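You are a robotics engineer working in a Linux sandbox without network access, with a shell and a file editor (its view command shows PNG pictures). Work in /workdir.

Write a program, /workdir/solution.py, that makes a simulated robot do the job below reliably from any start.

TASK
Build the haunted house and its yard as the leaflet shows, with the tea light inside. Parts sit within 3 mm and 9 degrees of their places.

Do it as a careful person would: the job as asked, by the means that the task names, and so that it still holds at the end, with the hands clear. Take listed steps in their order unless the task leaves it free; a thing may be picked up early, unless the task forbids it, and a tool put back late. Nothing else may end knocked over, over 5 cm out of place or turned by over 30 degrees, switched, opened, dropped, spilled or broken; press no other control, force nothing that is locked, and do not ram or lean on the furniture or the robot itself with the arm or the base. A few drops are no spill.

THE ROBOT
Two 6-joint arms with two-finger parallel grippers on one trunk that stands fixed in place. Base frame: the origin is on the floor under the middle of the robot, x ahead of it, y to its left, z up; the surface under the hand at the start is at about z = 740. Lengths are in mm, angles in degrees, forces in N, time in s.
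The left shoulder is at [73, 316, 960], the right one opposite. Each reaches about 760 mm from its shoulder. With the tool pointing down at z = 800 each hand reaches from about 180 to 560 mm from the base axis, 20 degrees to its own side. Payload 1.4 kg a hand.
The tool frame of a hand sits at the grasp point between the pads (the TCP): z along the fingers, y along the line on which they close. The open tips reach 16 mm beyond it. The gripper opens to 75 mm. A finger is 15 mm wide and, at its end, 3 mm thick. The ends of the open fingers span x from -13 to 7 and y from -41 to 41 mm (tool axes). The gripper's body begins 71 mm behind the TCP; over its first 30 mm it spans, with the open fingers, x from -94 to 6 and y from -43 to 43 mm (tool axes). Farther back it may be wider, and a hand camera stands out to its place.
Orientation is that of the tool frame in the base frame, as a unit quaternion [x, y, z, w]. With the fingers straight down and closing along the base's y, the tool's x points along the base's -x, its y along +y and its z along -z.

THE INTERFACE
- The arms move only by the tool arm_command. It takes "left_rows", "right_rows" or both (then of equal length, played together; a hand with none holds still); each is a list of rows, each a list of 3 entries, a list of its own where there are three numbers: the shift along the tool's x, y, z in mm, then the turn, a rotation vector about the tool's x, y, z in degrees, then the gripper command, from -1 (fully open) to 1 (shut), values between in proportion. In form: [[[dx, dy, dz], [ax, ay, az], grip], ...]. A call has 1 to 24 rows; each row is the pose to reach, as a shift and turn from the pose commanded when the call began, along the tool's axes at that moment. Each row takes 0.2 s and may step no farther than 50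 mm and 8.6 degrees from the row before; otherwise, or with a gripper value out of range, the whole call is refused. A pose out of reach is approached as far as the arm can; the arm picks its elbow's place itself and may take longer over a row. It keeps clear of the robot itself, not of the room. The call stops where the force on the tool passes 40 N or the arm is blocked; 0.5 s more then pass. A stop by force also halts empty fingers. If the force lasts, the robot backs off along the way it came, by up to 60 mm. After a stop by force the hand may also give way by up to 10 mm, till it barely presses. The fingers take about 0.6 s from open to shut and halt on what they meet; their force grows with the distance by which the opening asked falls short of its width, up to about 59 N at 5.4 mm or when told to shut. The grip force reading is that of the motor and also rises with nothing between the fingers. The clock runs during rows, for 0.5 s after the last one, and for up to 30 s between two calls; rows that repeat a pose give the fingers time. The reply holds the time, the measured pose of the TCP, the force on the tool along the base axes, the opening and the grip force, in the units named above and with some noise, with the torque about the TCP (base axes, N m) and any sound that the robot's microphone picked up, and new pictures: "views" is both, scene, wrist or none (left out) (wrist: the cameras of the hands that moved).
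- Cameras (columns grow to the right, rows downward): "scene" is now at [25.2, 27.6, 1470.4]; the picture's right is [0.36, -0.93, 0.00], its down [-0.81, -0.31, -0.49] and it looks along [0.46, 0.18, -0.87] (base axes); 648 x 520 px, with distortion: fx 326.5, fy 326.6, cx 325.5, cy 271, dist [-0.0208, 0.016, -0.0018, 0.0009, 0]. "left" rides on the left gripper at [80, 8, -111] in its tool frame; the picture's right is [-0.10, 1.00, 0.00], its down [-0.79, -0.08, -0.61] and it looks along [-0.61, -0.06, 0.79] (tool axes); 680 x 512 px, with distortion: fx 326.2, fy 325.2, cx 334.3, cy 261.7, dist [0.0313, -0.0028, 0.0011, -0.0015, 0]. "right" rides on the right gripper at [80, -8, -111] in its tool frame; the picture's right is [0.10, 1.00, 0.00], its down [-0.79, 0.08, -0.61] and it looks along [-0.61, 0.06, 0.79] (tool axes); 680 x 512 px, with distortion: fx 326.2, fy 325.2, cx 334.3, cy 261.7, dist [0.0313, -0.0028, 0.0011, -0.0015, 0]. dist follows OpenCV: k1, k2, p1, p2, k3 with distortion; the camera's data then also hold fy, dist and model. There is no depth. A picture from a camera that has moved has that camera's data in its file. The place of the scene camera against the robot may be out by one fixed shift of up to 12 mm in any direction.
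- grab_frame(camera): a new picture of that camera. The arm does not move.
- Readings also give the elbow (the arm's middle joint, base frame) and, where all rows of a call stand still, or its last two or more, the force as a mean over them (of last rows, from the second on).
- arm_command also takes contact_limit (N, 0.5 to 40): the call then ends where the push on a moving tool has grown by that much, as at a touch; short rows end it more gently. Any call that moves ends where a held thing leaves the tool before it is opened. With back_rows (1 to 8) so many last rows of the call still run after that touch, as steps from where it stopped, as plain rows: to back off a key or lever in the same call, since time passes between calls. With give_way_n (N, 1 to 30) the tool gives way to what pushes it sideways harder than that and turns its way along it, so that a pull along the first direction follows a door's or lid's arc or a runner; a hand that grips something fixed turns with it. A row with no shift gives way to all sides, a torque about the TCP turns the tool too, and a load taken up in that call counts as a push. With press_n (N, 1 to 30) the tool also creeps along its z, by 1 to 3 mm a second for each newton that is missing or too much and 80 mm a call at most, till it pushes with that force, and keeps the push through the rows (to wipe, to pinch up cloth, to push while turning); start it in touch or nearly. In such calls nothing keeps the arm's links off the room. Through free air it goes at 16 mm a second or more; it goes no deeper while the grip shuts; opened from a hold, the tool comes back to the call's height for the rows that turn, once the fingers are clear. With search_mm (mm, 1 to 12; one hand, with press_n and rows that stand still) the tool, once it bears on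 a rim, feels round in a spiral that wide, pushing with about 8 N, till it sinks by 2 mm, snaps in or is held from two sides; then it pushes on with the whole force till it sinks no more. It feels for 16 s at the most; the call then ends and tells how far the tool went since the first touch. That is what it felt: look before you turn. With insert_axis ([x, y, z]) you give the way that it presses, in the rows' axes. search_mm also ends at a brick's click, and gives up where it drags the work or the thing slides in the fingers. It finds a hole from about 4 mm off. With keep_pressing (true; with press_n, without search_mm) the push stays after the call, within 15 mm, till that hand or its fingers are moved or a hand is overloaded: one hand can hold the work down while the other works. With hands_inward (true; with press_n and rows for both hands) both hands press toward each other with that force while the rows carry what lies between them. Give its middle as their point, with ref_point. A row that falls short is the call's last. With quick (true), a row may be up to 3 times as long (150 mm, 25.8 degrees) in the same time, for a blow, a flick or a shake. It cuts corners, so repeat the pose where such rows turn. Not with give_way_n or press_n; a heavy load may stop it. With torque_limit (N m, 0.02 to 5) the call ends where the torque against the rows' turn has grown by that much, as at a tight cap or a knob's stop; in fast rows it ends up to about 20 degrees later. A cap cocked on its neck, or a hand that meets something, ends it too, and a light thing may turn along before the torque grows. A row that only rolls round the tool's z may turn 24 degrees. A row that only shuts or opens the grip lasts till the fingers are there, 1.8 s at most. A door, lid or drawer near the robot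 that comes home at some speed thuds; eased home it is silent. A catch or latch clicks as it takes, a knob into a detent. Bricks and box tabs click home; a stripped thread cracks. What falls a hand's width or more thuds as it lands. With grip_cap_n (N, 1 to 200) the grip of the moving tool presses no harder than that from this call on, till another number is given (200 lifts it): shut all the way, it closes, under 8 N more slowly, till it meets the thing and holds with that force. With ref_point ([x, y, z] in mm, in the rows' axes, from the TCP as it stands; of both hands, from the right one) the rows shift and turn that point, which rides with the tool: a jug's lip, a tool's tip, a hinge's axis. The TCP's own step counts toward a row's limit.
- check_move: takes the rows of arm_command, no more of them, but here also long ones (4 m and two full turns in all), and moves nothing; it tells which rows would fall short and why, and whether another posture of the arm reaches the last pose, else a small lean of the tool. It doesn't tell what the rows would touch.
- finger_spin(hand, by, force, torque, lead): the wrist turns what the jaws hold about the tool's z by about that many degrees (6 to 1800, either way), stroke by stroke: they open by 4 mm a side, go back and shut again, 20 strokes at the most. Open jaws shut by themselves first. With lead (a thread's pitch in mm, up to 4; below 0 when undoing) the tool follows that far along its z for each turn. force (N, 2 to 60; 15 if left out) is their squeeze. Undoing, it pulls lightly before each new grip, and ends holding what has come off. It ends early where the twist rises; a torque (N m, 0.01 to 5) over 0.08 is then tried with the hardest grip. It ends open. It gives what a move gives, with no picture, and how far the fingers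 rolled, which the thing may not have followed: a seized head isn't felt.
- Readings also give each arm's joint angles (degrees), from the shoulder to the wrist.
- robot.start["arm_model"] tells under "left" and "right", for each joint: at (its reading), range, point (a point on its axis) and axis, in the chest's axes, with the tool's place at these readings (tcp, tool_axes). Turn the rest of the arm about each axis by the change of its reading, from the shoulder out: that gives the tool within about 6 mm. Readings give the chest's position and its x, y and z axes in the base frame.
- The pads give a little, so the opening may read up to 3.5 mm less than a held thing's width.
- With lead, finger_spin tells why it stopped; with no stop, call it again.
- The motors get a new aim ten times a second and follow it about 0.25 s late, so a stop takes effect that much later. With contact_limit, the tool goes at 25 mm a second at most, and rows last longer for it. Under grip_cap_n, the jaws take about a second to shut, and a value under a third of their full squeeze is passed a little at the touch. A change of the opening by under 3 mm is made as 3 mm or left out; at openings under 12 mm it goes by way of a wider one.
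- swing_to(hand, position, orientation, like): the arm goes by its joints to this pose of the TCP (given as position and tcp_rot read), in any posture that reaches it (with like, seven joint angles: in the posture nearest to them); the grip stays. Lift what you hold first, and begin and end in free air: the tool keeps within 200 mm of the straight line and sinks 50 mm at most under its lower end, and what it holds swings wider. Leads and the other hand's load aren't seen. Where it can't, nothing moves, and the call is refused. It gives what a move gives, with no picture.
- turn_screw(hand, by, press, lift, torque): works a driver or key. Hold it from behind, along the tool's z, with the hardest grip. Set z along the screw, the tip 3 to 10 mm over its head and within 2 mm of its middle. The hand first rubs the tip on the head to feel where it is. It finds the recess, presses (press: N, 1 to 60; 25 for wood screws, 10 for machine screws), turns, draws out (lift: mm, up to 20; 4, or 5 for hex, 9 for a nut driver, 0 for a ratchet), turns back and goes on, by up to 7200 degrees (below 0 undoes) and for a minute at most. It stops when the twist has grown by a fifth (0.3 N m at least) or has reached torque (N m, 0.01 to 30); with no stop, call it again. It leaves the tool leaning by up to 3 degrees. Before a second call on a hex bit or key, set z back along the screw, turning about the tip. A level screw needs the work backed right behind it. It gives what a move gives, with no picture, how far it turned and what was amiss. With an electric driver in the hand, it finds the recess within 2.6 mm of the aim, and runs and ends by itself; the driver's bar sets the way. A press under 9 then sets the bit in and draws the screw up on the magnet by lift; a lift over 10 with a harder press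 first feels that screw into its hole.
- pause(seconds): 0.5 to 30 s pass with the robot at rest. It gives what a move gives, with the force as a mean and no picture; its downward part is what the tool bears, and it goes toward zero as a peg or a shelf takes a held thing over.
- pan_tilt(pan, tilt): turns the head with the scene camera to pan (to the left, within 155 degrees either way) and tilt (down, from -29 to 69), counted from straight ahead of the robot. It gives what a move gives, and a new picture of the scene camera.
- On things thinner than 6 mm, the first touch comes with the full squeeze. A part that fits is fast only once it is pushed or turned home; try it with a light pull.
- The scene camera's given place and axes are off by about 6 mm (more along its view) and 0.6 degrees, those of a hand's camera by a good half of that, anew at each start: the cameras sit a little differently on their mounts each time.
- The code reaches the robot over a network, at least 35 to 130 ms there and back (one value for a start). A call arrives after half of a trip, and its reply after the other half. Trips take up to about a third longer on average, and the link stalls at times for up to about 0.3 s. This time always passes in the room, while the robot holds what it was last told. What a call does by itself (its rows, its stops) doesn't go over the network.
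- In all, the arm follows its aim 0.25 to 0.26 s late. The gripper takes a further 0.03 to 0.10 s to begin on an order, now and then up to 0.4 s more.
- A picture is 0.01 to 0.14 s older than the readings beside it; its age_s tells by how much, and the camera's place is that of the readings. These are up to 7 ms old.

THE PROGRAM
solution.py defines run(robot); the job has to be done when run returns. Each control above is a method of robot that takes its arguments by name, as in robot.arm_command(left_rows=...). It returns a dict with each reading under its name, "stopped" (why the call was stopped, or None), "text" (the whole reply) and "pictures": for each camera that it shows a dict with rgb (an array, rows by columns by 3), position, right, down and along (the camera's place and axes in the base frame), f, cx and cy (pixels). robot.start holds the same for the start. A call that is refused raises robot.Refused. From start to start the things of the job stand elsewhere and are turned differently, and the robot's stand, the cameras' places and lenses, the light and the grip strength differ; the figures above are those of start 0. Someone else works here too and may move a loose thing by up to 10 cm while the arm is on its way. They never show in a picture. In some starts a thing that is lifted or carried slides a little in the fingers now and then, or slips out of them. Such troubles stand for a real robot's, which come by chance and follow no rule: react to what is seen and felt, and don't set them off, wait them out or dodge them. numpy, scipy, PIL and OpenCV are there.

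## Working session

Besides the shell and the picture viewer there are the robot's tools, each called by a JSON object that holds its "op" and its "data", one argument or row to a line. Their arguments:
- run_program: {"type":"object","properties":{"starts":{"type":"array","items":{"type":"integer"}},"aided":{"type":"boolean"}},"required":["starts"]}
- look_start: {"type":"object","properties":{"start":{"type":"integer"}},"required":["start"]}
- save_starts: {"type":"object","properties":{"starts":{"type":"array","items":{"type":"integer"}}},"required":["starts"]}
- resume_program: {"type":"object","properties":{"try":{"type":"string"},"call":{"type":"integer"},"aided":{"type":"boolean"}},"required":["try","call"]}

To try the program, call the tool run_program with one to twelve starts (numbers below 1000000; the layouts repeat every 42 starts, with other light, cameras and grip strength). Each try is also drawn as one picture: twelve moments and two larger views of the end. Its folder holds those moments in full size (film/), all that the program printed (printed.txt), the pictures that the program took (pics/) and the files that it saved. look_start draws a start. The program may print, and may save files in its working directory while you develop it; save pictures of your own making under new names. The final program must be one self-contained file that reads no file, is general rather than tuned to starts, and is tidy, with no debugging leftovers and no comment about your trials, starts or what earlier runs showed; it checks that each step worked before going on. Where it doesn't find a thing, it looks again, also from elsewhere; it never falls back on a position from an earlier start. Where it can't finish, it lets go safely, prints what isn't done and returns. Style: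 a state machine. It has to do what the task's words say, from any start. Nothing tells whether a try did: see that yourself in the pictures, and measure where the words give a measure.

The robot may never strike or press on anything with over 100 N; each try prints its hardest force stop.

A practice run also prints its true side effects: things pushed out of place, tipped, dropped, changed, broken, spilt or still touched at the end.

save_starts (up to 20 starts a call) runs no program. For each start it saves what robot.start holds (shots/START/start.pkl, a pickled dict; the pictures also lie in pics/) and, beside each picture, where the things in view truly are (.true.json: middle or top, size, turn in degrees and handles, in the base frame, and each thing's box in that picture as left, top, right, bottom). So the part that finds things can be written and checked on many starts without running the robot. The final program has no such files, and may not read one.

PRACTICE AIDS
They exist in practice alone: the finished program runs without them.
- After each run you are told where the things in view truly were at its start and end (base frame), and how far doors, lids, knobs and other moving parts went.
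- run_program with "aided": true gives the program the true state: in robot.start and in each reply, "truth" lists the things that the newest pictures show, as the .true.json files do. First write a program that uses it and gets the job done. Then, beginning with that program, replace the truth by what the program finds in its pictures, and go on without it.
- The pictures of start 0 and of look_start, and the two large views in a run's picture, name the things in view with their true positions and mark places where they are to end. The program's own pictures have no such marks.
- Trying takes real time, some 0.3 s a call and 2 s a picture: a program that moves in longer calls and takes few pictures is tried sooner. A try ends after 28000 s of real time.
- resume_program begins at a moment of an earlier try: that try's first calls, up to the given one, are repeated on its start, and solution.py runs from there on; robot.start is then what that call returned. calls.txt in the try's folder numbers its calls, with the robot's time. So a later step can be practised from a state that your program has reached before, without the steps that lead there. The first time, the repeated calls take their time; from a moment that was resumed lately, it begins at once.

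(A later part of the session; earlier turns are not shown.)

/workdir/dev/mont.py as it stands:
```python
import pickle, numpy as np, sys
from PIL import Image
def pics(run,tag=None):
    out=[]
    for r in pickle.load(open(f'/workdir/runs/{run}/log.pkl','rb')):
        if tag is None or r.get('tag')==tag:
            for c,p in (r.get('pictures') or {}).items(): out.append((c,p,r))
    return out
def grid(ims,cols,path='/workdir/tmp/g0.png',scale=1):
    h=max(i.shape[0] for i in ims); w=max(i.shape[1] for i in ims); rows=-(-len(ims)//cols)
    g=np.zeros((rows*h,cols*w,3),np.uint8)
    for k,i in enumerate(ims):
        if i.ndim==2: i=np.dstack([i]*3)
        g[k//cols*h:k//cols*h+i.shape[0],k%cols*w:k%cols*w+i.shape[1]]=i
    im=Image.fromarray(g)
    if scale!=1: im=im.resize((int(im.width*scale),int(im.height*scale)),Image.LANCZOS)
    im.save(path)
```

View /workdir/runs/035_start449/pics/004_scene.png

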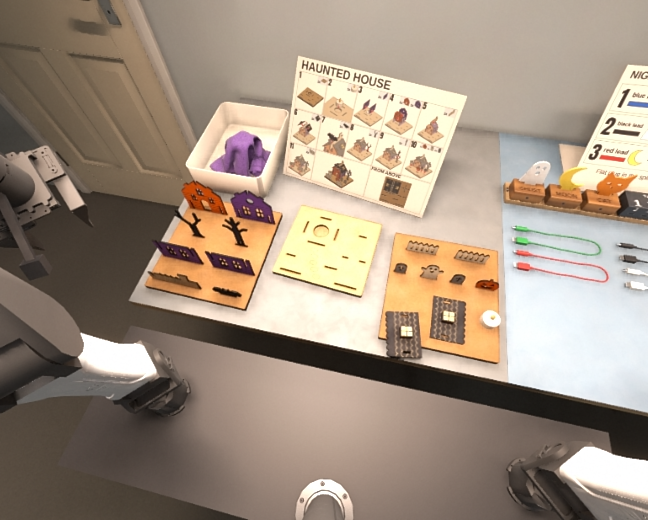

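```bash
cd /workdir/dev; head -60 ../runs/035_start449/log.txt; python3 show.py 035_start449 3:330,200,240 3:250,50,300; cat t_scene.py
```

```text
   0.0 #0 SURVEY tea light cpu 1
   2.4 #1     l travel<park rows 9 lag [-0.9 -0.2 2.0] w 74.9 F [0.3 0.5 -0.9] 
   5.6 #2     r travel<park rows 13 lag [-1.4 0.5 0.8] w 74.9 F [3.8 -0.5 2.4] 
   5.6 #3         (s base: sh 0.74 am 211 su 2 d [-2.6 6.3 -10.2 0.0 -0.2 1.0])
   5.6 #3         (s base: sh 0.28 am 76 su 1 d [7.3 -0.8 -4.0 -0.1 0.0 1.0])
   5.6 #3         (s base: sh 0.36 am 104 su 0 d [3.0 -3.2 -3.7 0.0 0.1 1.1])
   5.6 #3         (s base: sh 0.35 am 95 su 5 d [-13.7 0.6 -18.2 0.2 -0.3 0.9])
   5.6 #3         (s base: sh 0.34 am 96 su 1 d [-0.1 0.2 -4.3 -0.1 -0.0 -4.2])
   5.6 #3         (s base: sh 0.18 am 49 su 1 d [-4.2 -3.6 -8.6 -0.2 0.3 0.7])
   5.6 #3         (s base: sh 0.20 am 56 su 1 d [-12.4 6.3 -4.2 0.2 0.3 -1.4])
   5.6 #3         (s base: sh 0.20 am 53 su 1 d [3.7 7.6 -8.3 0.3 -0.3 0.5])
   5.6 #3       s base: ok sh 0.74 am 211 su 2 d [-2.6 6.3 -10.2 0.0 -0.2 1.0]
   5.6 #3         (s left rack: sh 0.83 am 567 su 0 d [-2.1 3.2 -1.5 0.0 -0.1 -1.5])
   5.6 #3         (s left rack: sh 0.82 am 546 su 14 d [-43.7 3.2 -1.2 0.1 0.2 -1.4])
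   5.6 #3         (s left rack: sh 0.31 am 203 su 2 d [-6.1 12.6 -1.5 0.2 0.1 4.2])
   5.6 #3       s left rack: ok sh 0.83 am 567 su 0 d [-2.1 3.2 -1.5 0.0 -0.1 -1.5]
   5.6 #3         (s right rack: sh 0.79 am 319 su 2 d [-5.2 1.5 2.7 0.0 -0.2 -0.4])
   5.6 #3         (s right rack: sh 0.34 am 133 su 1 d [4.1 0.4 2.6 0.1 -0.1 1.9])
   5.6 #3         (s right rack: sh 0.35 am 146 su 1 d [-7.9 1.0 1.1 0.1 -0.1 -0.8])
   5.6 #3       s right rack: ok sh 0.79 am 319 su 2 d [-5.2 1.5 2.7 0.0 -0.2 -0.4]
   5.6 #3         (s left roof board: sh 0.67 am 59 su 0 d [1.2 -1.3 0.5 0.0 0.0 3.3])
   5.6 #3         (s left roof board: sh 0.62 am 55 su 2 d [-2.6 -1.4 1.0 4.8 -0.7 3.9])
   5.6 #3         (s left roof board: sh 0.64 am 40 su 4 d [1.7 -1.3 -0.7 8.2 -1.4 -1.9])
   5.6 #3         (s left roof board: sh 0.75 am 46 su 5 d [-2.7 2.0 -0.8 -8.1 2.6 -0.4])
   5.6 #3         (s left roof board: sh 0.76 am 64 su 1 d [-1.6 -2.5 -0.4 0.2 -0.3 5.4])
   5.6 #3         (s left roof board: sh 0.86 am 73 su 1 d [0.5 1.7 -0.6 -0.0 -0.0 5.4])
   5.6 #3         (s left roof board: sh 0.58 am 51 su 5 d [3.1 5.7 -0.4 -2.8 -2.1 -13.0])
   5.6 #3         (s left roof board: sh 0.48 am 43 su 2 d [-3.5 -3.3 0.1 2.4 0.1 -9.0])
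   5.6 #3       s left roof board: ok sh 0.86 am 73 su 1 d [0.5 1.7 -0.6 -0.0 -0.0 5.4]
   5.6 #3         (s right roof board: sh 0.67 am 59 su 0 d [1.0 -1.1 0.5 -0.0 0.0 3.3])
   5.6 #3         (s right roof board: sh 0.63 am 55 su 2 d [-2.5 -1.5 1.0 4.6 -0.8 3.8])
   5.6 #3         (s right roof board: sh 0.66 am 41 su 4 d [1.5 -1.1 -0.8 8.2 -1.4 -1.9])
   5.6 #3         (s right roof board: sh 0.75 am 46 su 5 d [-2.6 2.0 -1.0 -8.2 2.3 -0.4])
   5.6 #3         (s right roof board: sh 0.37 am 24 su 4 d [15.7 7.3 -0.0 1.1 -0.1 7.8])
   5.6 #3         (s right roof board: sh 0.46 am 32 su 13 d [-29.3 1.2 1.4 1.9 -2.1 -11.8])
   5.6 #3       s right roof board: ok sh 0.75 am 46 su 5 d [-2.6 2.0 -1.0 -8.2 2.3 -0.4]
   5.6 #3         (s tea light: sh 0.75 am 21 su 3 d [8.8 4.8 0.0 -0.7 -7.9 0.3])
   5.6 #3         (s tea light: sh 0.90 am 18 su 1 d [-1.2 2.4 1.3 -3.6 -4.5 0.0])
   5.6 #3         (s tea light: sh 0.54 am 10 su 3 d [-12.9 -8.2 -1.3 3.1 1.3 -0.3])
   5.6 #3         (s tea light: sh 0.65 am 19 su 23 d [5.9 37.1 -0.6 -7.7 -5.9 0.6])
   5.6 #3       s tea light: ok sh 0.90 am 18 su 1 d [-1.2 2.4 1.3 -3.6 -4.5 0.0]
   5.6 #3   at base [485.8 114.6 752.0] yaw -95.2 tilt 0.0
   5.6 #3   at left rack [424.5 395.5 752.0] yaw -91.6 tilt 0.0
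   5.6 #3   at right rack [418.8 -174.6 752.0] yaw -90.5 tilt 0.0
   5.6 #3   at left roof board [349.1 -185.7 751.5] yaw -90.6 tilt 0.0
   5.6 #3   at right roof board [703.1 -23.1 751.2] yaw -96.7 tilt 8.5
   5.6 #3   at tea light [366.8 -282.5 749.2] yaw 0.1 tilt 5.8
   5.6 #3 CALIBRATE tea light cpu 8
  15.5 #4     l travel<go rows 11 lag [0.8 1.5 -1.4] w 74.9 F [-3.7 0.4 0.8] 
  15.5 #5         (l fingers: sh 0.83 am 76 su 2 d [-0.7 -1.2 4.2 0.1 -0.0 -0.0])
  15.5 #5       l fingers: ok sh 0.83 am 76 su 2 d [-0.7 -1.2 4.2 0.1 -0.0 -0.0]
  15.5 #5         (l base: sh 0.91 am 551 su 3 d [6.8 0.0 -0.5 -1.1 -0.1 -1.4])
  15.5 #5       l base: ok sh 0.91 am 551 su 3 d [6.8 0.0 -0.5 -1.1 -0.1 -1.4]
  15.5 #5         (l left rack: sh 0.80 am 477 su 6 d [-0.5 -0.0 0.7 -0.4 -0.1 0.0])
  15.5 #5       l left rack: ok sh 0.80 am 477 su 6 d [-0.5 -0.0 0.7 -0.4 -0.1 0.0]
  15.5 #5         (l right rack: sh 0.96 am 535 su 2 d [0.0 -0.2 0.6 0.0 -0.1 -0.3])
  15.5 #5       l right rack: ok sh 0.96 am 535 su 2 d [0.0 -0.2 0.6 0.0 -0.1 -0.3]
  18.7 #6     l travel<go rows 9 lag [-0.9 0.1 0.2] w 74.9 F [5.4 -3.2 1.3] 
  18.7 #7         (l fingers: sh 0.85 am 78 su 0 d [-0.0 -0.0 0.1 0.0 -0.1 -0.0])
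  18.7 #7       l fingers: ok sh 0.85 am 78 su 0 d [-0.0 -0.0 0.1 0.0 -0.1 -0.0]
import os; os.environ['OMP_NUM_THREADS']='1'; os.environ['OPENBLAS_NUM_THREADS']='1'
from load import *
cv2.setNumThreads(1)
class R: pass
for k in map(int,sys.argv[1:]):
    r=R(); r.start=pickle.load(open(f'/workdir/shots/{k}/start.pkl','rb')); B=Belief(); rng=np.random.default_rng(0); A=Arms(r,B,rng); E=Eyes(r,B,rng); Fi=Finder(r,B,A,E)
    p=Picture('scene',r.start['pictures']['scene']); F=true_frames(true_start(k)); t0=time.time(); out=[]
    for n in SEARCHES:
        f=Fi.search(p,n,False)
        s=f'{n[:1]}{n.split()[-1][:2]} {f.share if f else 0:.2f}'
        if n in F: s+=' '+str(untwist(inv(F[n])@B.pose(n))[[0,1,5]].round().astype(int))
        out.append(s)
    print(k,'|'.join(out),f'{time.time()-t0:.1f}s',flush=True)
    rel={n:inv(B.pose('right rack'))@B.pose(n) for n in LOOSE}
    os.makedirs('lay',exist_ok=True); pickle.dump((F,rel),open(f'lay/{k}.pkl','wb'))
```

View /workdir/tmp/g0.png

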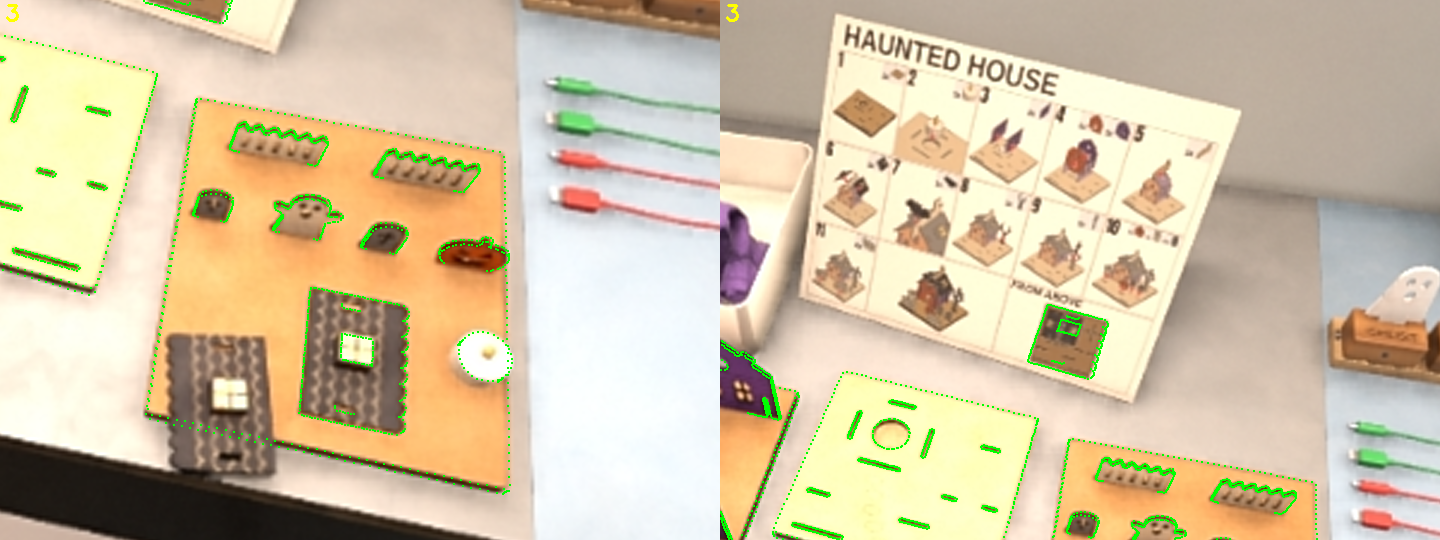

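```bash
cd /workdir/dev; ./lg 035_start449 125 290 -m | cut -c1-190 | grep -v "  at " | head -220
```

```text
443#126 r travel<gox3 w 74.9
454#128 r travel<parkx19 w 74.9
460#129 l travel<gox24 w 74.9
460#130 PRINT examine: the right roof board is not where it was
460#130 RECOVER tea light cpu 213
460#130 SURVEY tea light cpu 213
472#131 l travel<parkx24 w 74.9
474#132 r travel<parkx8 w 74.9
474#133 PRINT not found: right roof board
474#133 CALIBRATE tea light cpu 213
474#133 EXAMINE tea light cpu 213
474#134 strayed [] of ['left roof board']
478#135 r travel<gox15 w 74.9
478#136 ARRANGE tea light cpu 214
478#136 PLAN tea light cpu 219
478#136 hop tea light right grasp 24 cost 8.4 to stop right rack [-75.0 -62.0]
478#136 PICK tea light cpu 221
488#137 r travel<gox6 w 55.1
490#139 r slide<take_holdx6 w 55.1
493#141 r jaws<take_holdx2 w 36.4
494#142 r slide<risex4 w 36.4
494#142 drawn tea light True
494#142 CARRY tea light cpu 222
499#143 r travel<gox20 w 36.4
499#143 FIT tea light cpu 222
503#144 l travel<post_watcherx17 w 74.9
505#147 r slide<insertx5 w 36.4 state [0.4 -0.3 4.0 0.2 -0.2 0.2]
507#148 r follow<insertx4 w 36.4 state [0.1 -0.6 4.0 0.1 -0.3 0.2]
507#150 GLANCE press_home tea light aim [0.0 -0.0] read [0.5 -0.3 4.0] seen [1.3 -0.1 4.6] state [1.3 -0.1 4.6 -0.0 -0.8 0.0]
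511#151 r follow<wigglex13 w 36.4 state [0.1 -0.8 4.0 -0.2 -0.1 0.6]
511#153 GLANCE press_home tea light aim [0.0 -0.0] read [-0.2 -0.8 3.9] seen [1.2 -0.3 4.8] state [1.2 -0.3 4.8 -0.3 -0.5 0.2]
514#154 r follow<wigglex13 w 36.4 state [-0.0 -0.8 3.8 -0.3 0.1 0.4]
514#156 GLANCE press_home tea light aim [0.0 -0.0] read [0.0 -0.8 3.8] seen [1.2 -0.2 4.8] state [1.2 -0.2 4.8 -0.4 -0.4 0.1]
514#156 INSERT tea light right flat manner 0 FAIL 11s
516#157 r slide<risex3 w 36.4 state [-0.3 -1.5 13.8 -0.2 0.2 0.6]
516#157 drawn tea light True
517#158 r slide<back_outx2 w 36.4 state [-0.2 -0.3 12.7 -0.2 0.2 0.1]
519#161 r slide<insertx4 w 36.4 state [0.7 -0.1 4.7 0.0 0.1 -0.4]
521#162 r follow<insertx4 w 36.4 state [1.1 -0.0 4.5 -0.1 -0.2 -0.3]
521#164 GLANCE press_home tea light aim [0.0 -0.0] read [1.1 -0.1 4.5] seen [1.0 -0.4 4.8] state [1.0 -0.4 4.8 -0.1 -0.6 -0.1]
524#165 r follow<wigglex13 w 36.4 state [1.3 0.0 4.7 -0.1 -0.0 0.3]
524#167 GLANCE press_home tea light aim [0.0 -0.0] read [1.4 -0.1 4.7] seen [0.6 -0.8 4.8] state [0.6 -0.8 4.8 -0.0 -0.4 0.5]
528#168 r follow<wigglex13 w 36.4 state [0.1 -0.8 4.3 -0.2 0.0 0.6]
528#170 GLANCE press_home tea light aim [0.0 -0.0] read [0.1 -0.8 4.3] seen [0.1 -0.8 4.8] state [0.1 -0.8 4.8 -0.1 -0.5 0.4]
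528#170 INSERT tea light right flat manner 0 FAIL 11s
530#171 r slide<risex3 w 36.4 state [0.6 -1.6 12.4 -0.2 0.0 0.7]
530#171 drawn tea light True
531#172 r slide<back_outx2 w 36.4 state [-1.1 0.5 13.5 -0.0 0.0 -0.0]
535#173 l travel<post_watcherx15 w 74.9
537#176 r slide<insertx4 w 36.4 state [0.0 0.0 4.2 0.1 -0.1 -0.1]
538#177 r follow<insertx4 w 36.4 state [-0.1 -0.4 3.9 0.0 0.1 -0.0]
538#179 GLANCE press_home tea light aim [0.0 -0.0] read [0.4 -0.1 3.7] seen [-0.3 -0.4 4.8] state [-0.3 -0.4 4.8 0.1 0.0 0.1]
542#180 r follow<wigglex13 w 36.4 state [0.5 -0.5 3.8 -0.0 0.1 0.4]
542#182 GLANCE press_home tea light aim [0.0 -0.0] read [0.8 -0.7 3.8] seen [-0.5 -0.4 4.8] state [-0.5 -0.4 4.8 0.0 0.2 0.2]
546#183 r follow<wigglex13 w 36.4 state [0.1 -1.1 3.9 0.0 -0.1 0.5]
546#185 GLANCE press_home tea light aim [0.0 -0.0] read [0.3 -1.1 4.0] seen [-0.8 -0.9 4.7] state [-0.8 -0.9 4.7 0.1 -0.2 0.4]
546#185 INSERT tea light right flat manner 0 FAIL 11s
548#186 r slide<risex3 w 36.4 state [0.1 -1.6 13.9 -0.1 -0.0 0.5]
548#186 drawn tea light True
549#187 r slide<back_outx2 w 36.4 state [-0.7 0.1 13.5 0.1 0.0 -0.0]
549#187 PRINT fit: the tea light does not go in
549#187 RECOVER tea light cpu 230
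549#187 CALIBRATE tea light cpu 230
549#187 EXAMINE tea light cpu 230
551#188 r travel<gox6 w 36.4
551#189 CARRY tea light cpu 231
555#190 r travel<gox10 w 36.4
555#190 FIT tea light cpu 232
558#191 l travel<post_watcherx8 w 74.9
560#194 r slide<insertx5 w 36.4 state [-0.7 0.5 4.4 0.3 0.1 -0.1]
562#195 r follow<insertx4 w 36.4 state [-0.7 0.1 3.9 -0.0 0.1 0.0]
562#197 GLANCE press_home tea light aim [0.0 -0.0] read [-0.5 -0.2 3.8] seen [-0.5 0.6 4.8] state [-0.5 0.6 4.8 0.0 -0.2 -0.1]
565#198 r follow<wigglex13 w 36.4 state [-0.4 -0.5 3.9 -0.1 0.3 0.7]
565#200 GLANCE press_home tea light aim [0.0 -0.0] read [-0.3 -0.4 3.8] seen [-0.4 0.3 4.8] state [-0.4 0.3 4.8 -0.1 0.1 0.2]
569#201 r follow<wigglex13 w 36.4 state [0.5 -0.5 3.7 -0.2 0.2 0.4]
569#203 GLANCE press_home tea light aim [0.0 -0.0] read [0.6 -0.4 3.7] seen [0.1 0.3 4.7] state [0.1 0.3 4.7 -0.2 0.1 -0.1]
569#203 INSERT tea light right flat manner 0 FAIL 11s
571#204 r slide<risex3 w 36.4 state [0.4 -0.8 13.8 -0.1 0.3 0.3]
571#204 drawn tea light True
572#205 r slide<back_outx2 w 36.4 state [0.7 0.5 13.5 -0.0 0.1 0.0]
574#208 r slide<insertx4 w 36.4 state [1.0 -0.9 4.1 -0.2 -0.1 0.0]
575#209 r follow<insertx4 w 36.4 state [1.4 -0.7 3.9 -0.1 -0.1 -0.1]
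575#211 GLANCE press_home tea light aim [0.0 -0.0] read [1.6 -0.9 3.9] seen [1.3 -0.8 4.6] state [1.3 -0.8 4.6 -0.2 -0.2 0.0]
579#212 r follow<wigglex13 w 36.4 state [1.4 -1.3 3.9 -0.2 -0.1 0.5]
579#214 GLANCE press_home tea light aim [0.0 -0.0] read [1.3 -0.8 3.8] seen [1.0 -1.1 4.7] state [1.0 -1.1 4.7 -0.2 -0.2 0.4]
583#215 r follow<wigglex13 w 36.4 state [1.1 -1.1 3.8 -0.2 -0.1 0.5]
583#217 GLANCE press_home tea light aim [0.0 -0.0] read [1.1 -1.1 3.7] seen [0.7 -1.4 4.8] state [0.7 -1.4 4.8 -0.4 -0.0 0.4]
583#217 INSERT tea light right flat manner 0 FAIL 11s
585#218 r slide<risex3 w 36.4 state [1.0 -1.2 13.3 -0.2 -0.1 0.6]
585#218 drawn tea light True
586#219 r slide<back_outx2 w 36.4 state [-0.6 1.1 12.9 0.3 0.1 -0.2]
590#220 l travel<post_watcherx16 w 74.9
592#223 r slide<insertx4 w 36.4 state [0.1 -0.7 4.1 0.3 -0.1 -0.0]
594#224 r follow<insertx4 w 36.4 state [-0.2 -1.0 4.1 -0.1 -0.2 0.2]
594#226 GLANCE press_home tea light aim [0.0 -0.0] read [-0.3 -0.4 4.3] seen [-0.2 -0.8 4.7] state [-0.2 -0.8 4.7 -0.5 -0.6 0.1]
597#227 r follow<wigglex13 w 36.4 state [-0.5 -1.3 4.3 -0.2 -0.1 0.6]
597#229 GLANCE press_home tea light aim [0.0 -0.0] read [-0.5 -1.2 4.3] seen [-0.5 -1.1 4.9] state [-0.5 -1.1 4.9 -0.4 -0.2 0.6]
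601#230 r follow<wigglex13 w 36.4 state [-0.6 -0.8 4.2 -0.1 0.1 0.3]
601#232 GLANCE press_home tea light aim [0.0 -0.0] read [-0.6 -0.8 4.2] seen [-0.5 -1.1 5.0] state [-0.5 -1.1 5.0 -0.3 -0.2 0.2]
601#232 INSERT tea light right flat manner 0 FAIL 11s
603#233 r slide<risex3 w 36.4 state [-0.7 -2.2 13.1 -0.1 0.1 0.4]
603#233 drawn tea light True
604#234 r slide<back_outx2 w 36.4 state [-0.1 -1.8 12.3 -0.1 -0.1 -0.1]
604#234 PRINT fit: the tea light does not go in
604#234 RECOVER tea light cpu 239
604#234 CALIBRATE tea light cpu 239
604#234 EXAMINE tea light cpu 239
607#235 r travel<gox10 w 36.4
607#236 CARRY tea light cpu 241
611#237 l travel<parkx11 w 74.9
619#239 r travel<gox32 w 36.4
619#239 FIT tea light cpu 241
623#240 l travel<post_watcherx13 w 74.9
625#243 r slide<insertx5 w 36.4 state [1.4 2.7 0.3 -0.0 0.1 0.4]
626#244 r follow<insertx4 w 36.4 state [0.7 3.0 -0.1 0.4 -0.1 0.1]
626#246 GLANCE press_home tea light aim [0.0 -0.0] read [0.6 3.0 -0.1] seen [0.6 1.9 0.2] state [0.6 1.9 0.2 -0.1 -0.3 0.1]
626#246 INSERT tea light right flat manner 0 OK 4s
626#246 RELEASE tea light cpu 243
628#247 r relax<let_gox2 w 36.4
629#248 r jaws<let_gox2 w 47.5
631#249 r slide<withdrawx6 w 47.5
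631#249 CHECK tea light cpu 243
631#249 EXAMINE tea light cpu 243
631#250 strayed [] of ['left roof board']
636#251 r travel<parkx22 w 47.5
639#252 l travel<gox11 w 74.9
639#253 PLAN tea light cpu 245
639#253 hop tea light left grasp 5 cost 3.3 to place
639#253 PICK tea light cpu 247
646#254 l travel<gox10 w 55.1
648#256 l slide<take_holdx6 w 55.1
649#258 l slide<settlex2 w 55.1
651#259 l jaws<take_holdx2 w 36.0
652#260 l slide<risex4 w 36.0
652#260 drawn tea light True
652#260 CARRY tea light cpu 248
660#262 l travel<gox30 w 36.0
660#262 FIT tea light cpu 248
665#263 r travel<post_watcherx18 w 47.5
666#266 l slide<hoverx2 w 36.0 state [-0.2 1.6 13.9 8.9 0.2 -0.2] edge [-0.3 -1.8 3.0]
668#267 l slide<landx4 w 36.0 state [-0.3 1.5 8.3 8.8 0.2 0.1] edge [-0.2 -1.8 -2.6]
668#269 GLANCE land tea light aim [0.0 -2.0] read [-0.6 -1.4 -2.7] seen [-0.7 -1.7 -3.0] state [-0.7 1.5 7.9 8.6 0.5 0.0]
671#270 l follow<rightx12 w 36.0 state [-1.1 -0.9 0.1 0.0 0.7 0.2] edge [-1.0 0.9 -7.9]
671#272 GLANCE press_home tea light aim [0.0 -2.0] read [-1.0 0.3 -7.9] seen [-0.7 -0.1 -8.3] state [-0.7 0.1 0.0 1.2 0.2 -0.3]
671#272 INSERT tea light left recess manner -1 OK 7s
671#272 RELEASE tea light cpu 250
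673#273 l relax<let_gox2 w 36.0
674#274 l jaws<let_gox2 w 47.9
676#275 l slide<withdrawx8 w 47.9
676#275 CHECK tea light cpu 250
676#276 offset tea light [0.7 1.2]
676#276 EXAMINE left wall cpu 251
676#277 strayed [] of ['left roof board']
676#277 PLAN left wall cpu 251
676#277 hop left wall left grasp 19 cost 4.2 to place
676#277 PICK left wall cpu 252
682#278 l travel<gox18 w 20.9
684#280 l slide<take_holdx7 w 20.9
686#282 l jaws<take_holdx2 w 2.9
688#283 l slide<risex5 w 2.9
688#283 drawn left wall True
688#283 CARRY left wall cpu 253
695#285 l travel<gox26 w 2.9
695#285 FIT left wall cpu 253
697#286 r travel<post_watcherx5 w 47.5
698#289 l slide<hoverx2 w 2.9 state [1.0 -0.5 11.0 -15.9 -0.2 -0.1] edge [1.0 -0.6 2.7]
699#290 l slide<settlex2 w 2.9 state [0.6 -1.1 10.9 -16.1 -0.0 -0.3] edge [0.7 -1.2 2.7]
```

```bash
cd /workdir/dev; cat src/70_skills.py; cat lg
```

```text
# --------------------------------------------------------------------------
# Skills: taking hold, measuring what is held, fitting it, letting go
# --------------------------------------------------------------------------

IN_FINGERS = np.array([0.7, 0.2, 0.7, 0.3, 0.7, 0.3])  # doubt about a held piece, in the tool's axes
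SLIPS = np.array([1.0, 0, 1.0, 0, 1.5, 0])  # how it may slide there
SEATED, LAID = [0.3, 0.3, 0.15, 0.6, 0.2, 0.4], [1.5, 1.5, 0.3, 0.3, 0.3, 1.5]
NUDGED = np.array([1.0, 1.0, 0, 0, 0, 0.5])
FLEX, PAD_GIVE = [0.1, 0.15, 0.2, 0.6, 0.6, 0.5], [0.5, 0.3, 0.5, 1.0, 0.7, 0.7]  # under a push, unseen by the motors
LANDING = np.array([0, -2.0])  # where a leading edge is set down: along its joint, and across it toward the far wall
SLIP_ON_SLOPE, SUNK = 2.4, -1.5  # how far it slips downhill as it lands; how deep it is once it has hooked in
SOFT_GRIP, FULL_GRIP, MOST_STALLS = 25, 200, 8


def rubbing(phase, force):
    """A sideways force that goes round a figure of eight once while the phase goes from 0 to 1."""
    return force * np.array([0.6 * math.sin(4 * math.pi * phase), math.sin(2 * math.pi * phase), 0])


class Hand:
    """One hand at work on one thing."""

    def __init__(self, finder, side, name, grasp):
        self.finder, self.belief, self.arms, self.eyes = finder, finder.belief, finder.arms, finder.eyes
        self.side, self.name, self.grasp = side, name, grasp
        self.watched_from = []  # the directions from which the other hand has looked at the held piece

    def holds(self):
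        return self.belief.things[self.name].parent == self.side

    def grips(self):
        return abs(self.belief.arms[self.side].opening + 1 - self.grasp.width) < 1.8 + 0.07 * self.grasp.width

    def check_grip(self):
        if not self.grips():
            raise Trouble(f"the {self.name} is not between the fingers")

    def tool_for(self, pose):
        """Where the tool is when the held piece is at this pose."""
        return pose @ inv(self.belief.local(self.name))

    def ways_out(self, tool, lean):
        """The ways from a grasp to free air that are in reach, each with its cost: along the fingers, then up."""
        room, opening = Room(self.belief), (1 - self.arms.grips[self.side]) * FULL_OPENING / 2
        for back, up in itertools.product((0, 18, BACK_OFF, 45, 60, 85), (0, 25, 50, 80, 110)):
            corner = tool @ shift(z=-back) @ lean
            way = [corner, shift(z=up) @ corner]
            spare = slack(self.belief.postures(self.side, np.array([drawn_in(self.side, pose, 3) for pose in way]))).min()
            if back + up > 30 and spare > 0:
                passed = np.array(between(tool, corner, 12) + between(*way, 12))
                free = room.clearance(self.side, passed, opening, alone=True)
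                merit = min(free[-1], 18) + 5 * min(free.min(), 4) + 6 * min(spare, 2.5)
                yield math.hypot(back, up) / 8 + 1.2 * up / 50 - merit, way

    def way_out(self, tool):
        """The best of them; the hand leans on its way only if the arm is at its limits."""
        for leans in ([np.eye(4)], *([turn(axis, way * angle) for axis in (0, 1) for way in (1, -1)] for angle in (4, 9))):
            ways = [way for lean in leans for way in self.ways_out(tool, lean)]
            if ways:
                return min(ways, key=lambda entry: entry[0])[1]
        raise NoRoute(f"no way to or from the {self.name}")

    @property
    def carrier(self):
        """The board that the thing stands in, or the loose thing itself."""
        return self.belief.things[self.name].parent or self.name

    def sight(self):
        """Find the thing and its board in the hand's own picture; gives the carrier's fit."""
        picture = self.eyes.take(self.side)
        self.eyes.fingers(picture)
        if self.carrier in LOOSE:
            self.finder.boards_in(picture)
        fit = self.eyes.find(picture, self.carrier, LOOSE_MOVES if self.carrier in LOOSE else BOARD_MOVES)
        if fit and self.carrier != self.name:
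            self.eyes.find(picture, self.name)
        return fit

    def take_hold(self, lean):
        def grip():
            return self.belief.pose(self.name) @ turn(0, lean) @ self.grasp.pose

        self.arms.set_opening(self.side, jaw_gap(self.grasp, True))
        planned = grip()
        corner, start = self.way_out(planned)
        self.arms.go(self.side, start, [corner, planned])
        if not self.sight():
            raise Missing(self.carrier)
        if gap(planned, grip())[0] > 12:
            raise Trouble(f"the {self.name} has moved")
        planned, corner = grip(), grip() @ inv(planned) @ corner
        self.arms.slide(self.side, corner, planned)
        fit = self.sight()
        if fit is not None and fit.share < 0.25 or gap(planned, grip())[0] > 9:
            self.arms.slide(self.side, corner, start)
            raise Missing(self.carrier)
        self.arms.settle(self.side, grip(), (2.0, 0.9, 2.0))
        if gap(self.belief.pose(self.side), grip())[0] > 10:
            self.arms.slide(self.side, corner, start)
            raise Trouble(f"the hand is held up at the {self.name}")
        self.arms.jaws(self.side, 0, grip_cap_n=SOFT_GRIP if self.name == "tea light" else FULL_GRIP)
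        self.check_grip()

    def attach(self):
        """The pads have centred the piece and set it square between them."""
        off = untwist(inv(self.belief.pose(self.side)) @ self.belief.pose(self.name) @ self.grasp.pose)
        self.belief.put(self.name, self.side, twist(off * (1, 0, 1, 0, 1, 0)) @ inv(self.grasp.pose), [0] * 6)
        self.belief.loosen(self.name, IN_FINGERS, self.grasp.pose)

    def board_stays(self, board):
        fit = self.eyes.thing(self.eyes.take(self.side), board)
        return fit is None or fit.share > 0.45

    def draw_out(self, spot, depth):
        """Lift the piece straight out of its joint, rocking it if it binds. Tells whether it came; else it is put back."""
        start, piece = self.belief.pose(self.side), self.belief.pose(self.name)
        up = (self.belief.pose(spot.board) @ spot.place)[:3, 2] if spot.board else np.array([0, 0, 1.0])

        def rise(height):
            self.arms.slide(self.side, shift(*height * up) @ start, step=6)
            self.check_grip()
            return (self.belief.pose(self.side) - start)[:3, 3] @ up

        for sideways in (0, 0.8, 1.5):
            if sideways:
                self.arms.play(self.side, [self.arms.bearing(
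                    self.side, shift(*part * depth * up) @ start, piece[:3, :3] @ rubbing(2 * part, sideways) + 1.5 * up,
                    piece[:3, 3]) for part in np.linspace(0, 1, 24)])
            short = depth + HOVER - rise(depth + HOVER)
            doubtful = spot.joint == "slot" and depth > 5 and short > 1.5
            if spot.joint == "flat" or short < 5.3 and (not doubtful or self.board_stays(spot.board)):
                return True
            if rise(0) > 4.5:  # it had come out, and now stands on the board
                rise(depth + HOVER)
                return True
        return False

    def get_clear(self, spot):
        """Lift the piece off a joint, if it is still at it."""
        if spot.board:
            x, y, z = (inv(self.belief.pose(spot.board) @ spot.place) @ self.belief.pose(self.name))[:3, 3]
            if math.hypot(x, y) < 15 and z < spot.stroke + 6:
                self.draw_out(spot, spot.stroke - z)

    def set_down(self):
        """Lower the piece onto whatever is under it, and let go."""
        tools = np.array([shift(z=-depth) @ self.belief.pose(self.side) for depth in range(0, 400, 4)])
        self.arms.slide(self.side, tools[np.argmax(Room(self.belief).clearance(self.side, tools) < 2)])
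        self.let_go()
        self.belief.attach(self.name, None, LAID)
        self.withdraw()

    def let_go(self):
        self.arms.relax(self.side)
        self.arms.jaws(self.side, jaw_gap(self.grasp, False), grip_cap_n=FULL_GRIP)

    def withdraw(self):
        self.arms.slide(self.side, *self.way_out(self.belief.pose(self.side)), step=12)

    def leave(self, spot, pose):
        """Let go of the piece, which sits at a spot, and draw the hand back."""
        self.let_go()
        if spot.joint == "flat":
            pose = self.belief.pose(self.name)
            self.belief.put(self.name, None, flat(*pose[:2, 3], TOP, heading(pose)), LAID)
        else:
            self.belief.put(self.name, spot.board, pose, SEATED)
        self.withdraw()

    def drag(self, board, goal):
        """Slide a board over the table."""
        here, riders = self.belief.pose(board), Room(self.belief).lying_on(board)
        hold, pull = inv(here) @ self.belief.pose(self.side), unit(goal[:3, 3] - here[:3, 3])
        force = (2.0 if board == "base" else 4.0) * pull + (0, 0, 0.7)
        self.arms.play(self.side, [self.arms.bearing(self.side, pose @ hold, force, pose[:3, 3])
                                   for pose in [here] + between(here, goal, 10, 2.5)])
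        self.let_go()
        moved = self.belief.pose(self.side) @ inv(hold)
        self.belief.put(board, None, flat(*moved[:2, 3], TOP, heading(moved)), [2.5, 2.5, 0.1, 0.05, 0.05, 1.5])
        for name in riders:
            self.belief.put(name, None, self.belief.pose(board) @ inv(here) @ self.belief.pose(name), LOOSE_MOVES)
        self.withdraw()


class Fitting:
    """A held piece is fitted at a spot, watched by the other hand's camera."""

    def __init__(self, hand, spot, pose, manner):
        self.hand, self.spot, self.pose, self.manner = hand, spot, pose, manner
        self.belief, self.arms, self.eyes = hand.belief, hand.arms, hand.eyes
        self.side, self.name, self.watcher = hand.side, hand.name, None
        self.edge, self.draw, self.lean = hooking(spot.joint, manner) if manner else (np.zeros(3), 1, 0.0)
        self.aim = (LANDING + (SLIP_ON_SLOPE * pose[2, 0], 0)) * bool(manner)

    def seat(self):
        """Where the piece is to end; a cross-lap follows the pieces that it goes onto."""
        belief, mouth, offset = self.belief, self.pose @ shift(z=self.spot.stroke), np.zeros(3)
        for mate in self.spot.mates:
            moved = inv(mouth) @ belief.local(mate) @ inv(belief.things[mate].nominal) @ mouth
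            offset[:2] += np.clip(moved[:2, 3], -2.5, 2.5) / len(self.spot.mates)
        if self.name == "bat":  # a push on the ridge's outer end would lever it up
            offset[1] += 0.8 * self.pose[1, 1]
        return belief.pose(self.spot.board) @ self.pose @ shift(*offset)

    def state(self):
        """The piece's offsets and turns from its seat."""
        return untwist(inv(self.seat()) @ self.belief.pose(self.name))

    def tool(self, relative):
        return self.hand.tool_for(self.seat() @ relative)

    def leaning(self, along, across, height, lean=90.0):
        """The piece's pose with its leading edge so far from the joint's mouth."""
        return shift(z=self.spot.stroke) @ leaning(self.edge, np.clip(self.lean, -lean, lean), (along, across * self.draw, height))

    def leading(self, state):
        """How far the leading edge is from the joint's mouth."""
        return (apply(twist(state), [self.edge])[0] - self.edge - (0, 0, self.spot.stroke)) * (1, self.draw, 1)

    def engaged(self):
        """Whether the piece is so deep in a cross-lap that it might take its mates along if it were drawn out."""
        state = self.state()
        return self.spot.joint == "lap" and state[2] < self.spot.stroke / 2 - 3 and norm(state[:2]) < 9

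    def push(self, relative, press, sideways=(0, 0, 0), point=(0, 0, 0), way=(0, 0, 0)):
        """The command that holds the piece at a pose and has it push; on a slope, it presses more downward than inward."""
        seat = self.seat()
        force = seat[:3, :3] @ sideways - press * unit(seat[:3, 2] + (0, 0, 1))
        return self.arms.bearing(self.side, self.tool(relative), force, apply(seat @ relative, [point])[0], seat[:3, :3] @ way)

    def bear(self, across, press, pull, way):
        """The command under which the leading edge, so far across from where it is, presses and pulls on its way."""
        axes = self.seat()[:3, :3] * (1, self.draw, 1)
        move = shift(*across * axes[:, 1])
        return self.arms.bearing(self.side, move @ self.belief.pose(self.side), axes @ (0, pull, -press),
                                 apply(move @ self.belief.pose(self.name), [self.edge])[0], axes @ way)

    def arrive(self):
        self.arms.go(self.side, self.tool(self.leaning(*self.aim, HOVER)), [self.tool(np.eye(4))])
        self.hand.check_grip()

    def post_watcher(self):
        """The other hand goes where it sees the piece's face and the board from a new side, clear of all that is to come."""
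        def direction(tool):
            return unit((tool @ camera_mount(other))[:3, 3] - middle)

        other, piece, seated = OTHER[self.side], self.belief.pose(self.name), self.tool(np.eye(4))
        busy = np.array([self.belief.pose(self.side), seated, seated @ shift(z=-60), shift(z=70) @ seated])
        middle = apply(np.array([piece, self.seat()]), SKINS[kind_of(self.name)]).mean((0, 1))
        views = self.eyes.best_views(other, middle, [self.name, self.name, self.spot.board], (160, 360),
                                     facing=None if self.name in LOOSE else piece[:3, 1])
        views.sort(key=lambda view: any(direction(view) @ old > 0.96 for old in self.hand.watched_from))
        self.watcher = None
        for view in views[:8]:
            if Room(self.belief).suppose(other, view).from_other_arm(self.side, busy).min() > 10:
                try:
                    self.arms.travel(other, self.arms.posture_for(other, view))
                    self.watcher = other
                    self.hand.watched_from.append(direction(view))
                    return
                except NoRoute:
                    continue

    def look(self):
        """Pictures of the piece and its joint; tells by how many cameras the board and the piece were seen."""
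        seen = Counter()
        for camera in filter(None, (self.watcher, self.side)):
            picture = self.eyes.take(camera)
            slips = 6 * SLIPS if camera == self.watcher or self.name in ROOFS else None
            seen["board"] += bool(self.eyes.find(picture, self.spot.board, BOARD_MOVES))
            for mate in self.spot.mates:
                self.eyes.find(picture, mate)
            seen[camera] += bool(self.eyes.find(picture, self.name, slips, self.hand.grasp.pose))
        return seen

    def measure(self, from_elsewhere):
        """Make sure of where the piece sits in the fingers and where its joint is."""
        self.belief.loosen(self.name, SLIPS, self.hand.grasp.pose)
        self.belief.loosen(self.spot.board, NUDGED)
        for attempt in range(3):
            if attempt or from_elsewhere or self.watcher is None:
                self.post_watcher()
            seen = self.look()
            if seen["board"] and (seen[self.watcher] or seen[self.side] and (attempt or self.name in LOOSE)):
                return
        if not seen["board"]:
            raise Missing(self.spot.board)

    def glance(self):
        """The state as the cameras show it while the piece is pressed, and arm and pads have given a little."""
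        belief, board = self.belief, self.spot.board
        pictures = [self.eyes.take(camera) for camera in (self.watcher, self.side) if camera]
        belief.loosen(board, 0.7 * NUDGED)
        for picture in pictures[:-1]:
            self.eyes.find(picture, board, BOARD_MOVES)
        unstrained = belief.x.copy(), belief.P.copy()
        belief.loosen((self.side, "wobble"), FLEX)
        belief.loosen(self.name, PAD_GIVE, self.hand.grasp.pose)
        self.eyes.find(pictures[-1], board)
        for picture in pictures:
            self.eyes.find(picture, self.name, 6 * SLIPS if picture.camera == self.watcher else None, self.hand.grasp.pose)
        state = self.state()
        belief.x, belief.P = unstrained
        return state

    def hover(self, relative, tolerance):
        self.arms.slide(self.side, self.tool(relative))
        self.arms.settle(self.side, self.tool(relative), tolerance, self.belief.local(self.name) @ shift(*self.edge), 3)

    def follow(self, *legs):
        """Go through commands, each reached in its number of rows. They may lie beyond the arm's reach."""
        aims = [self.arms.aims[self.side]]
        for aim, rows in legs:
            aims += ramp(aims[-1], aim, rows)
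        with suppress(NoRoute):
            self.arms.play(self.side, aims[1:])
        self.hand.check_grip()

    def wiggle(self, relative, press, sideways):
        """Press, and rub round."""
        self.follow(*((self.push(relative @ turn(2, 0.9 * math.cos(6 * math.pi * phase)), press, rubbing(phase, sideways)), 1)
                      for phase in np.linspace(0, 1, 13)))

    def sweep(self, height, first):
        """Slide the piece's foot to and fro across its slot, under a light press."""
        self.follow(*((self.push(shift(0, way, height), press, (0, 1.7 * way, 0), way=(0, 3 * way, -1)), rows)
                      for way, press, rows in ((0, 1.3, 2), (first, 1.3, 5), (-first, 1.3, 9), (0, self.press, 4))))

    def land(self):
        """Set the leading edge down in the joint's mouth; gives its height. If it misses, lift it and aim off."""
        dipped = -0.6 if self.spot.joint == "slot" else SUNK
        for highest in (1.5, 1.5, 2.5, 2.5):
            self.hover(self.leaning(*self.aim, 3.5), (1.3, 1.3, 2.0))
            self.arms.slide(self.side, self.tool(self.leaning(*self.aim, -2.7)), step=2.5)
            along, across, height = self.leading(self.glance())
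            landed = abs(along) < 1.45 and -3.7 < across < -0.3 and height < highest
            if landed or height < dipped and abs(along) < 2.0 and across < 1.2:
                return height
            lag = self.leading(self.state())[:2] - self.aim
            self.aim = np.clip(self.aim - 0.75 * ((along, across) - LANDING - 0.4 * lag), LANDING - 4.5, LANDING + 4.5)
        return None

    def hook(self, height):
        """Draw the leading edge, lightly pressed, against the joint's far wall; tells whether it has caught there."""
        down, onward = (0, 0, -3), (0, 3, 1.5)
        for pull in (1.2, 2.0, 2.8):
            if height < SUNK:
                break
            before, drawn = self.leading(self.state())[2], self.bear(2.5, 1.1, pull, onward)
            self.follow((self.bear(0, 1.2, 0, down), 2), (drawn, 4), (drawn, 1), (self.bear(2.5, 2.6, pull / 2, down), 3))
            along, across, height = (0, 0, -3) if self.leading(self.state())[2] < before - 2.2 else self.leading(self.glance())
            if abs(along) > 2.7 or across > 3:
                return False
            if self.spot.joint == "slot" and across > -1.1:  # a slot is too narrow for a leaning edge to sink far
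                return across < 1.5
        return height < SUNK

    def right(self):
        """Turn the piece upright about its leading edge."""
        pull = np.array([0, 1.3 * self.draw, 0])
        self.follow((self.push(self.leaning(0, 0.3, -2.5), 2.2, pull, self.edge), 2),
                    (self.push(self.leaning(0, 0.3, -4, 3.0), 2.7, pull / 2, self.edge), 6), (self.push(np.eye(4), self.press), 4))

    def lower(self):
        """Lower the piece in short steps; where it is held up, centre it anew, or rub it in."""
        stroke, stalls = self.spot.stroke, 0
        if not self.engaged():
            self.hover(shift(z=stroke + 4), (0.9, 0.7, 2.5))
        while self.state()[2] > 1.5:
            wanted = max(self.state()[2] - 9, -2.0)
            self.arms.slide(self.side, self.tool(shift(z=wanted)), step=5)
            self.hand.check_grip()
            _, across, height = self.state()[:3]
            if height < 1.5 or height < wanted + 3.5 and abs(across) < 3.2:
                continue
            stalls, (_, across, seen) = stalls + 1, self.glance()[:3]
            if seen < 1.6 or stalls > MOST_STALLS:
                return seen < 1.6
            if self.name in GABLES and seen < TAB + 2.5 and stalls % 2:
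                self.sweep(height, -math.copysign(1, across))
            elif seen < stroke - 4 and (seen < TAB + 2.5 and abs(across) < 2.5 or stalls % 3 == 0):
                self.wiggle(shift(z=height), self.press, 0.3 * self.press + 0.35 * min(stalls, 4))
            else:
                eased = shift(z=height + np.clip(abs(across), 3, 6))
                self.hover(eased, 9.0)
                self.belief.loosen(self.spot.board, NUDGED)
                self.look()
                self.hover(eased, (0.6, 0.6, 2.5))
        return True

    @property
    def press(self):
        return 1.5 if self.name == "bat" else 2.8

    def press_home(self):
        """Rub the piece down till it is seen to be home."""
        highest, widest = {"recess": (4.0, 4.0), "flat": (3.0, 8.0)}.get(self.spot.joint, (1.6, 3.0))
        for sideways in (0.4, 0.6, 0):
            seen = self.glance()
            missed = self.manner and seen[2] > self.spot.stroke - 1 and (self.spot.joint != "slot" or norm(seen[:2]) > 1.8)
            if seen[2] < highest or not sideways or missed:
                return seen[2] < highest and norm(seen[:2]) < widest
            self.wiggle(np.eye(4), self.press, sideways * self.press)

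    def insert(self):
        """Tells whether the piece went home."""
        if self.spot.joint == "flat":
            self.arms.slide(self.side, self.tool(np.eye(4)), step=5)
            self.follow((self.push(np.eye(4), self.press), 4))
        elif self.manner:
            height = self.land()
            if height is None or not self.hook(height):
                return False
            self.right()
        elif not self.lower():
            return False
        return self.press_home()

    def back_out(self):
        """Take the piece off its joint, upright and centred so that it does not bind; tells whether it came.

        Deep in a cross-lap it is only eased.
        """
        height = self.state()[2]
        if self.engaged():
            self.arms.slide(self.side, self.tool(shift(z=height + 2)))
            return True
        if height < self.spot.stroke - 2.5:
            self.arms.slide(self.side, self.tool(shift(z=height)))
        if not self.hand.draw_out(self.spot, max(self.spot.stroke - self.state()[2], -9)):
            return False
        self.arms.slide(self.side, self.tool(self.leaning(*self.aim, HOVER)))
        return True
#!/usr/bin/env python3
"""lg RUN [a b] [-f fits] [-m moves] [-t truth] [-c cands] [-g regex]"""
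import sys,re,glob
A=sys.argv[1:]; g=None
if '-g' in A: i=A.index('-g'); g=A[i+1]; del A[i:i+2]
fl=''.join(a[1:] for a in A if a[0]=='-'); A=[a for a in A if a[0]!='-']
run=sorted(glob.glob(f'/workdir/runs/{A[0]}'))[-1]; a,b=(int(A[1]),int(A[2])) if len(A)>2 else (0,99999)
for l in open(run+'/log.txt'):
    m=re.match(r' *([\d.]+) #(\d+)( +)(.*)',l)
    if not m: print(l.rstrip()); continue
    t,n,ind,s=m.groups(); n=int(n)
    if not a<=n<=b: continue
    if g: 
        if not re.search(g,s): continue
    elif s.startswith('('):
        if 'c' not in fl: continue
    elif s.startswith('TRUTH'):
        if 't' not in fl: continue
    elif re.match(r'. .*: (ok|NO) ',s):
        if 'f' not in fl and ': NO' not in s or 'fingers: ok' in s: continue
    elif re.match(r'[lr] \S+<',s):
        if 'm' not in fl: continue
        s=re.sub(r' rows (\d+)',r'x\1',s)
        if 'F' not in fl: s=re.sub(r' F \[.*?\]','',s)
        if 'l' not in fl: s=re.sub(r' lag \[.*?\]','',s)
    elif s.startswith('at '):
        if 'a' not in fl: continue
    print(f'{float(t):.0f}#{n}',s.strip()[:170])
```

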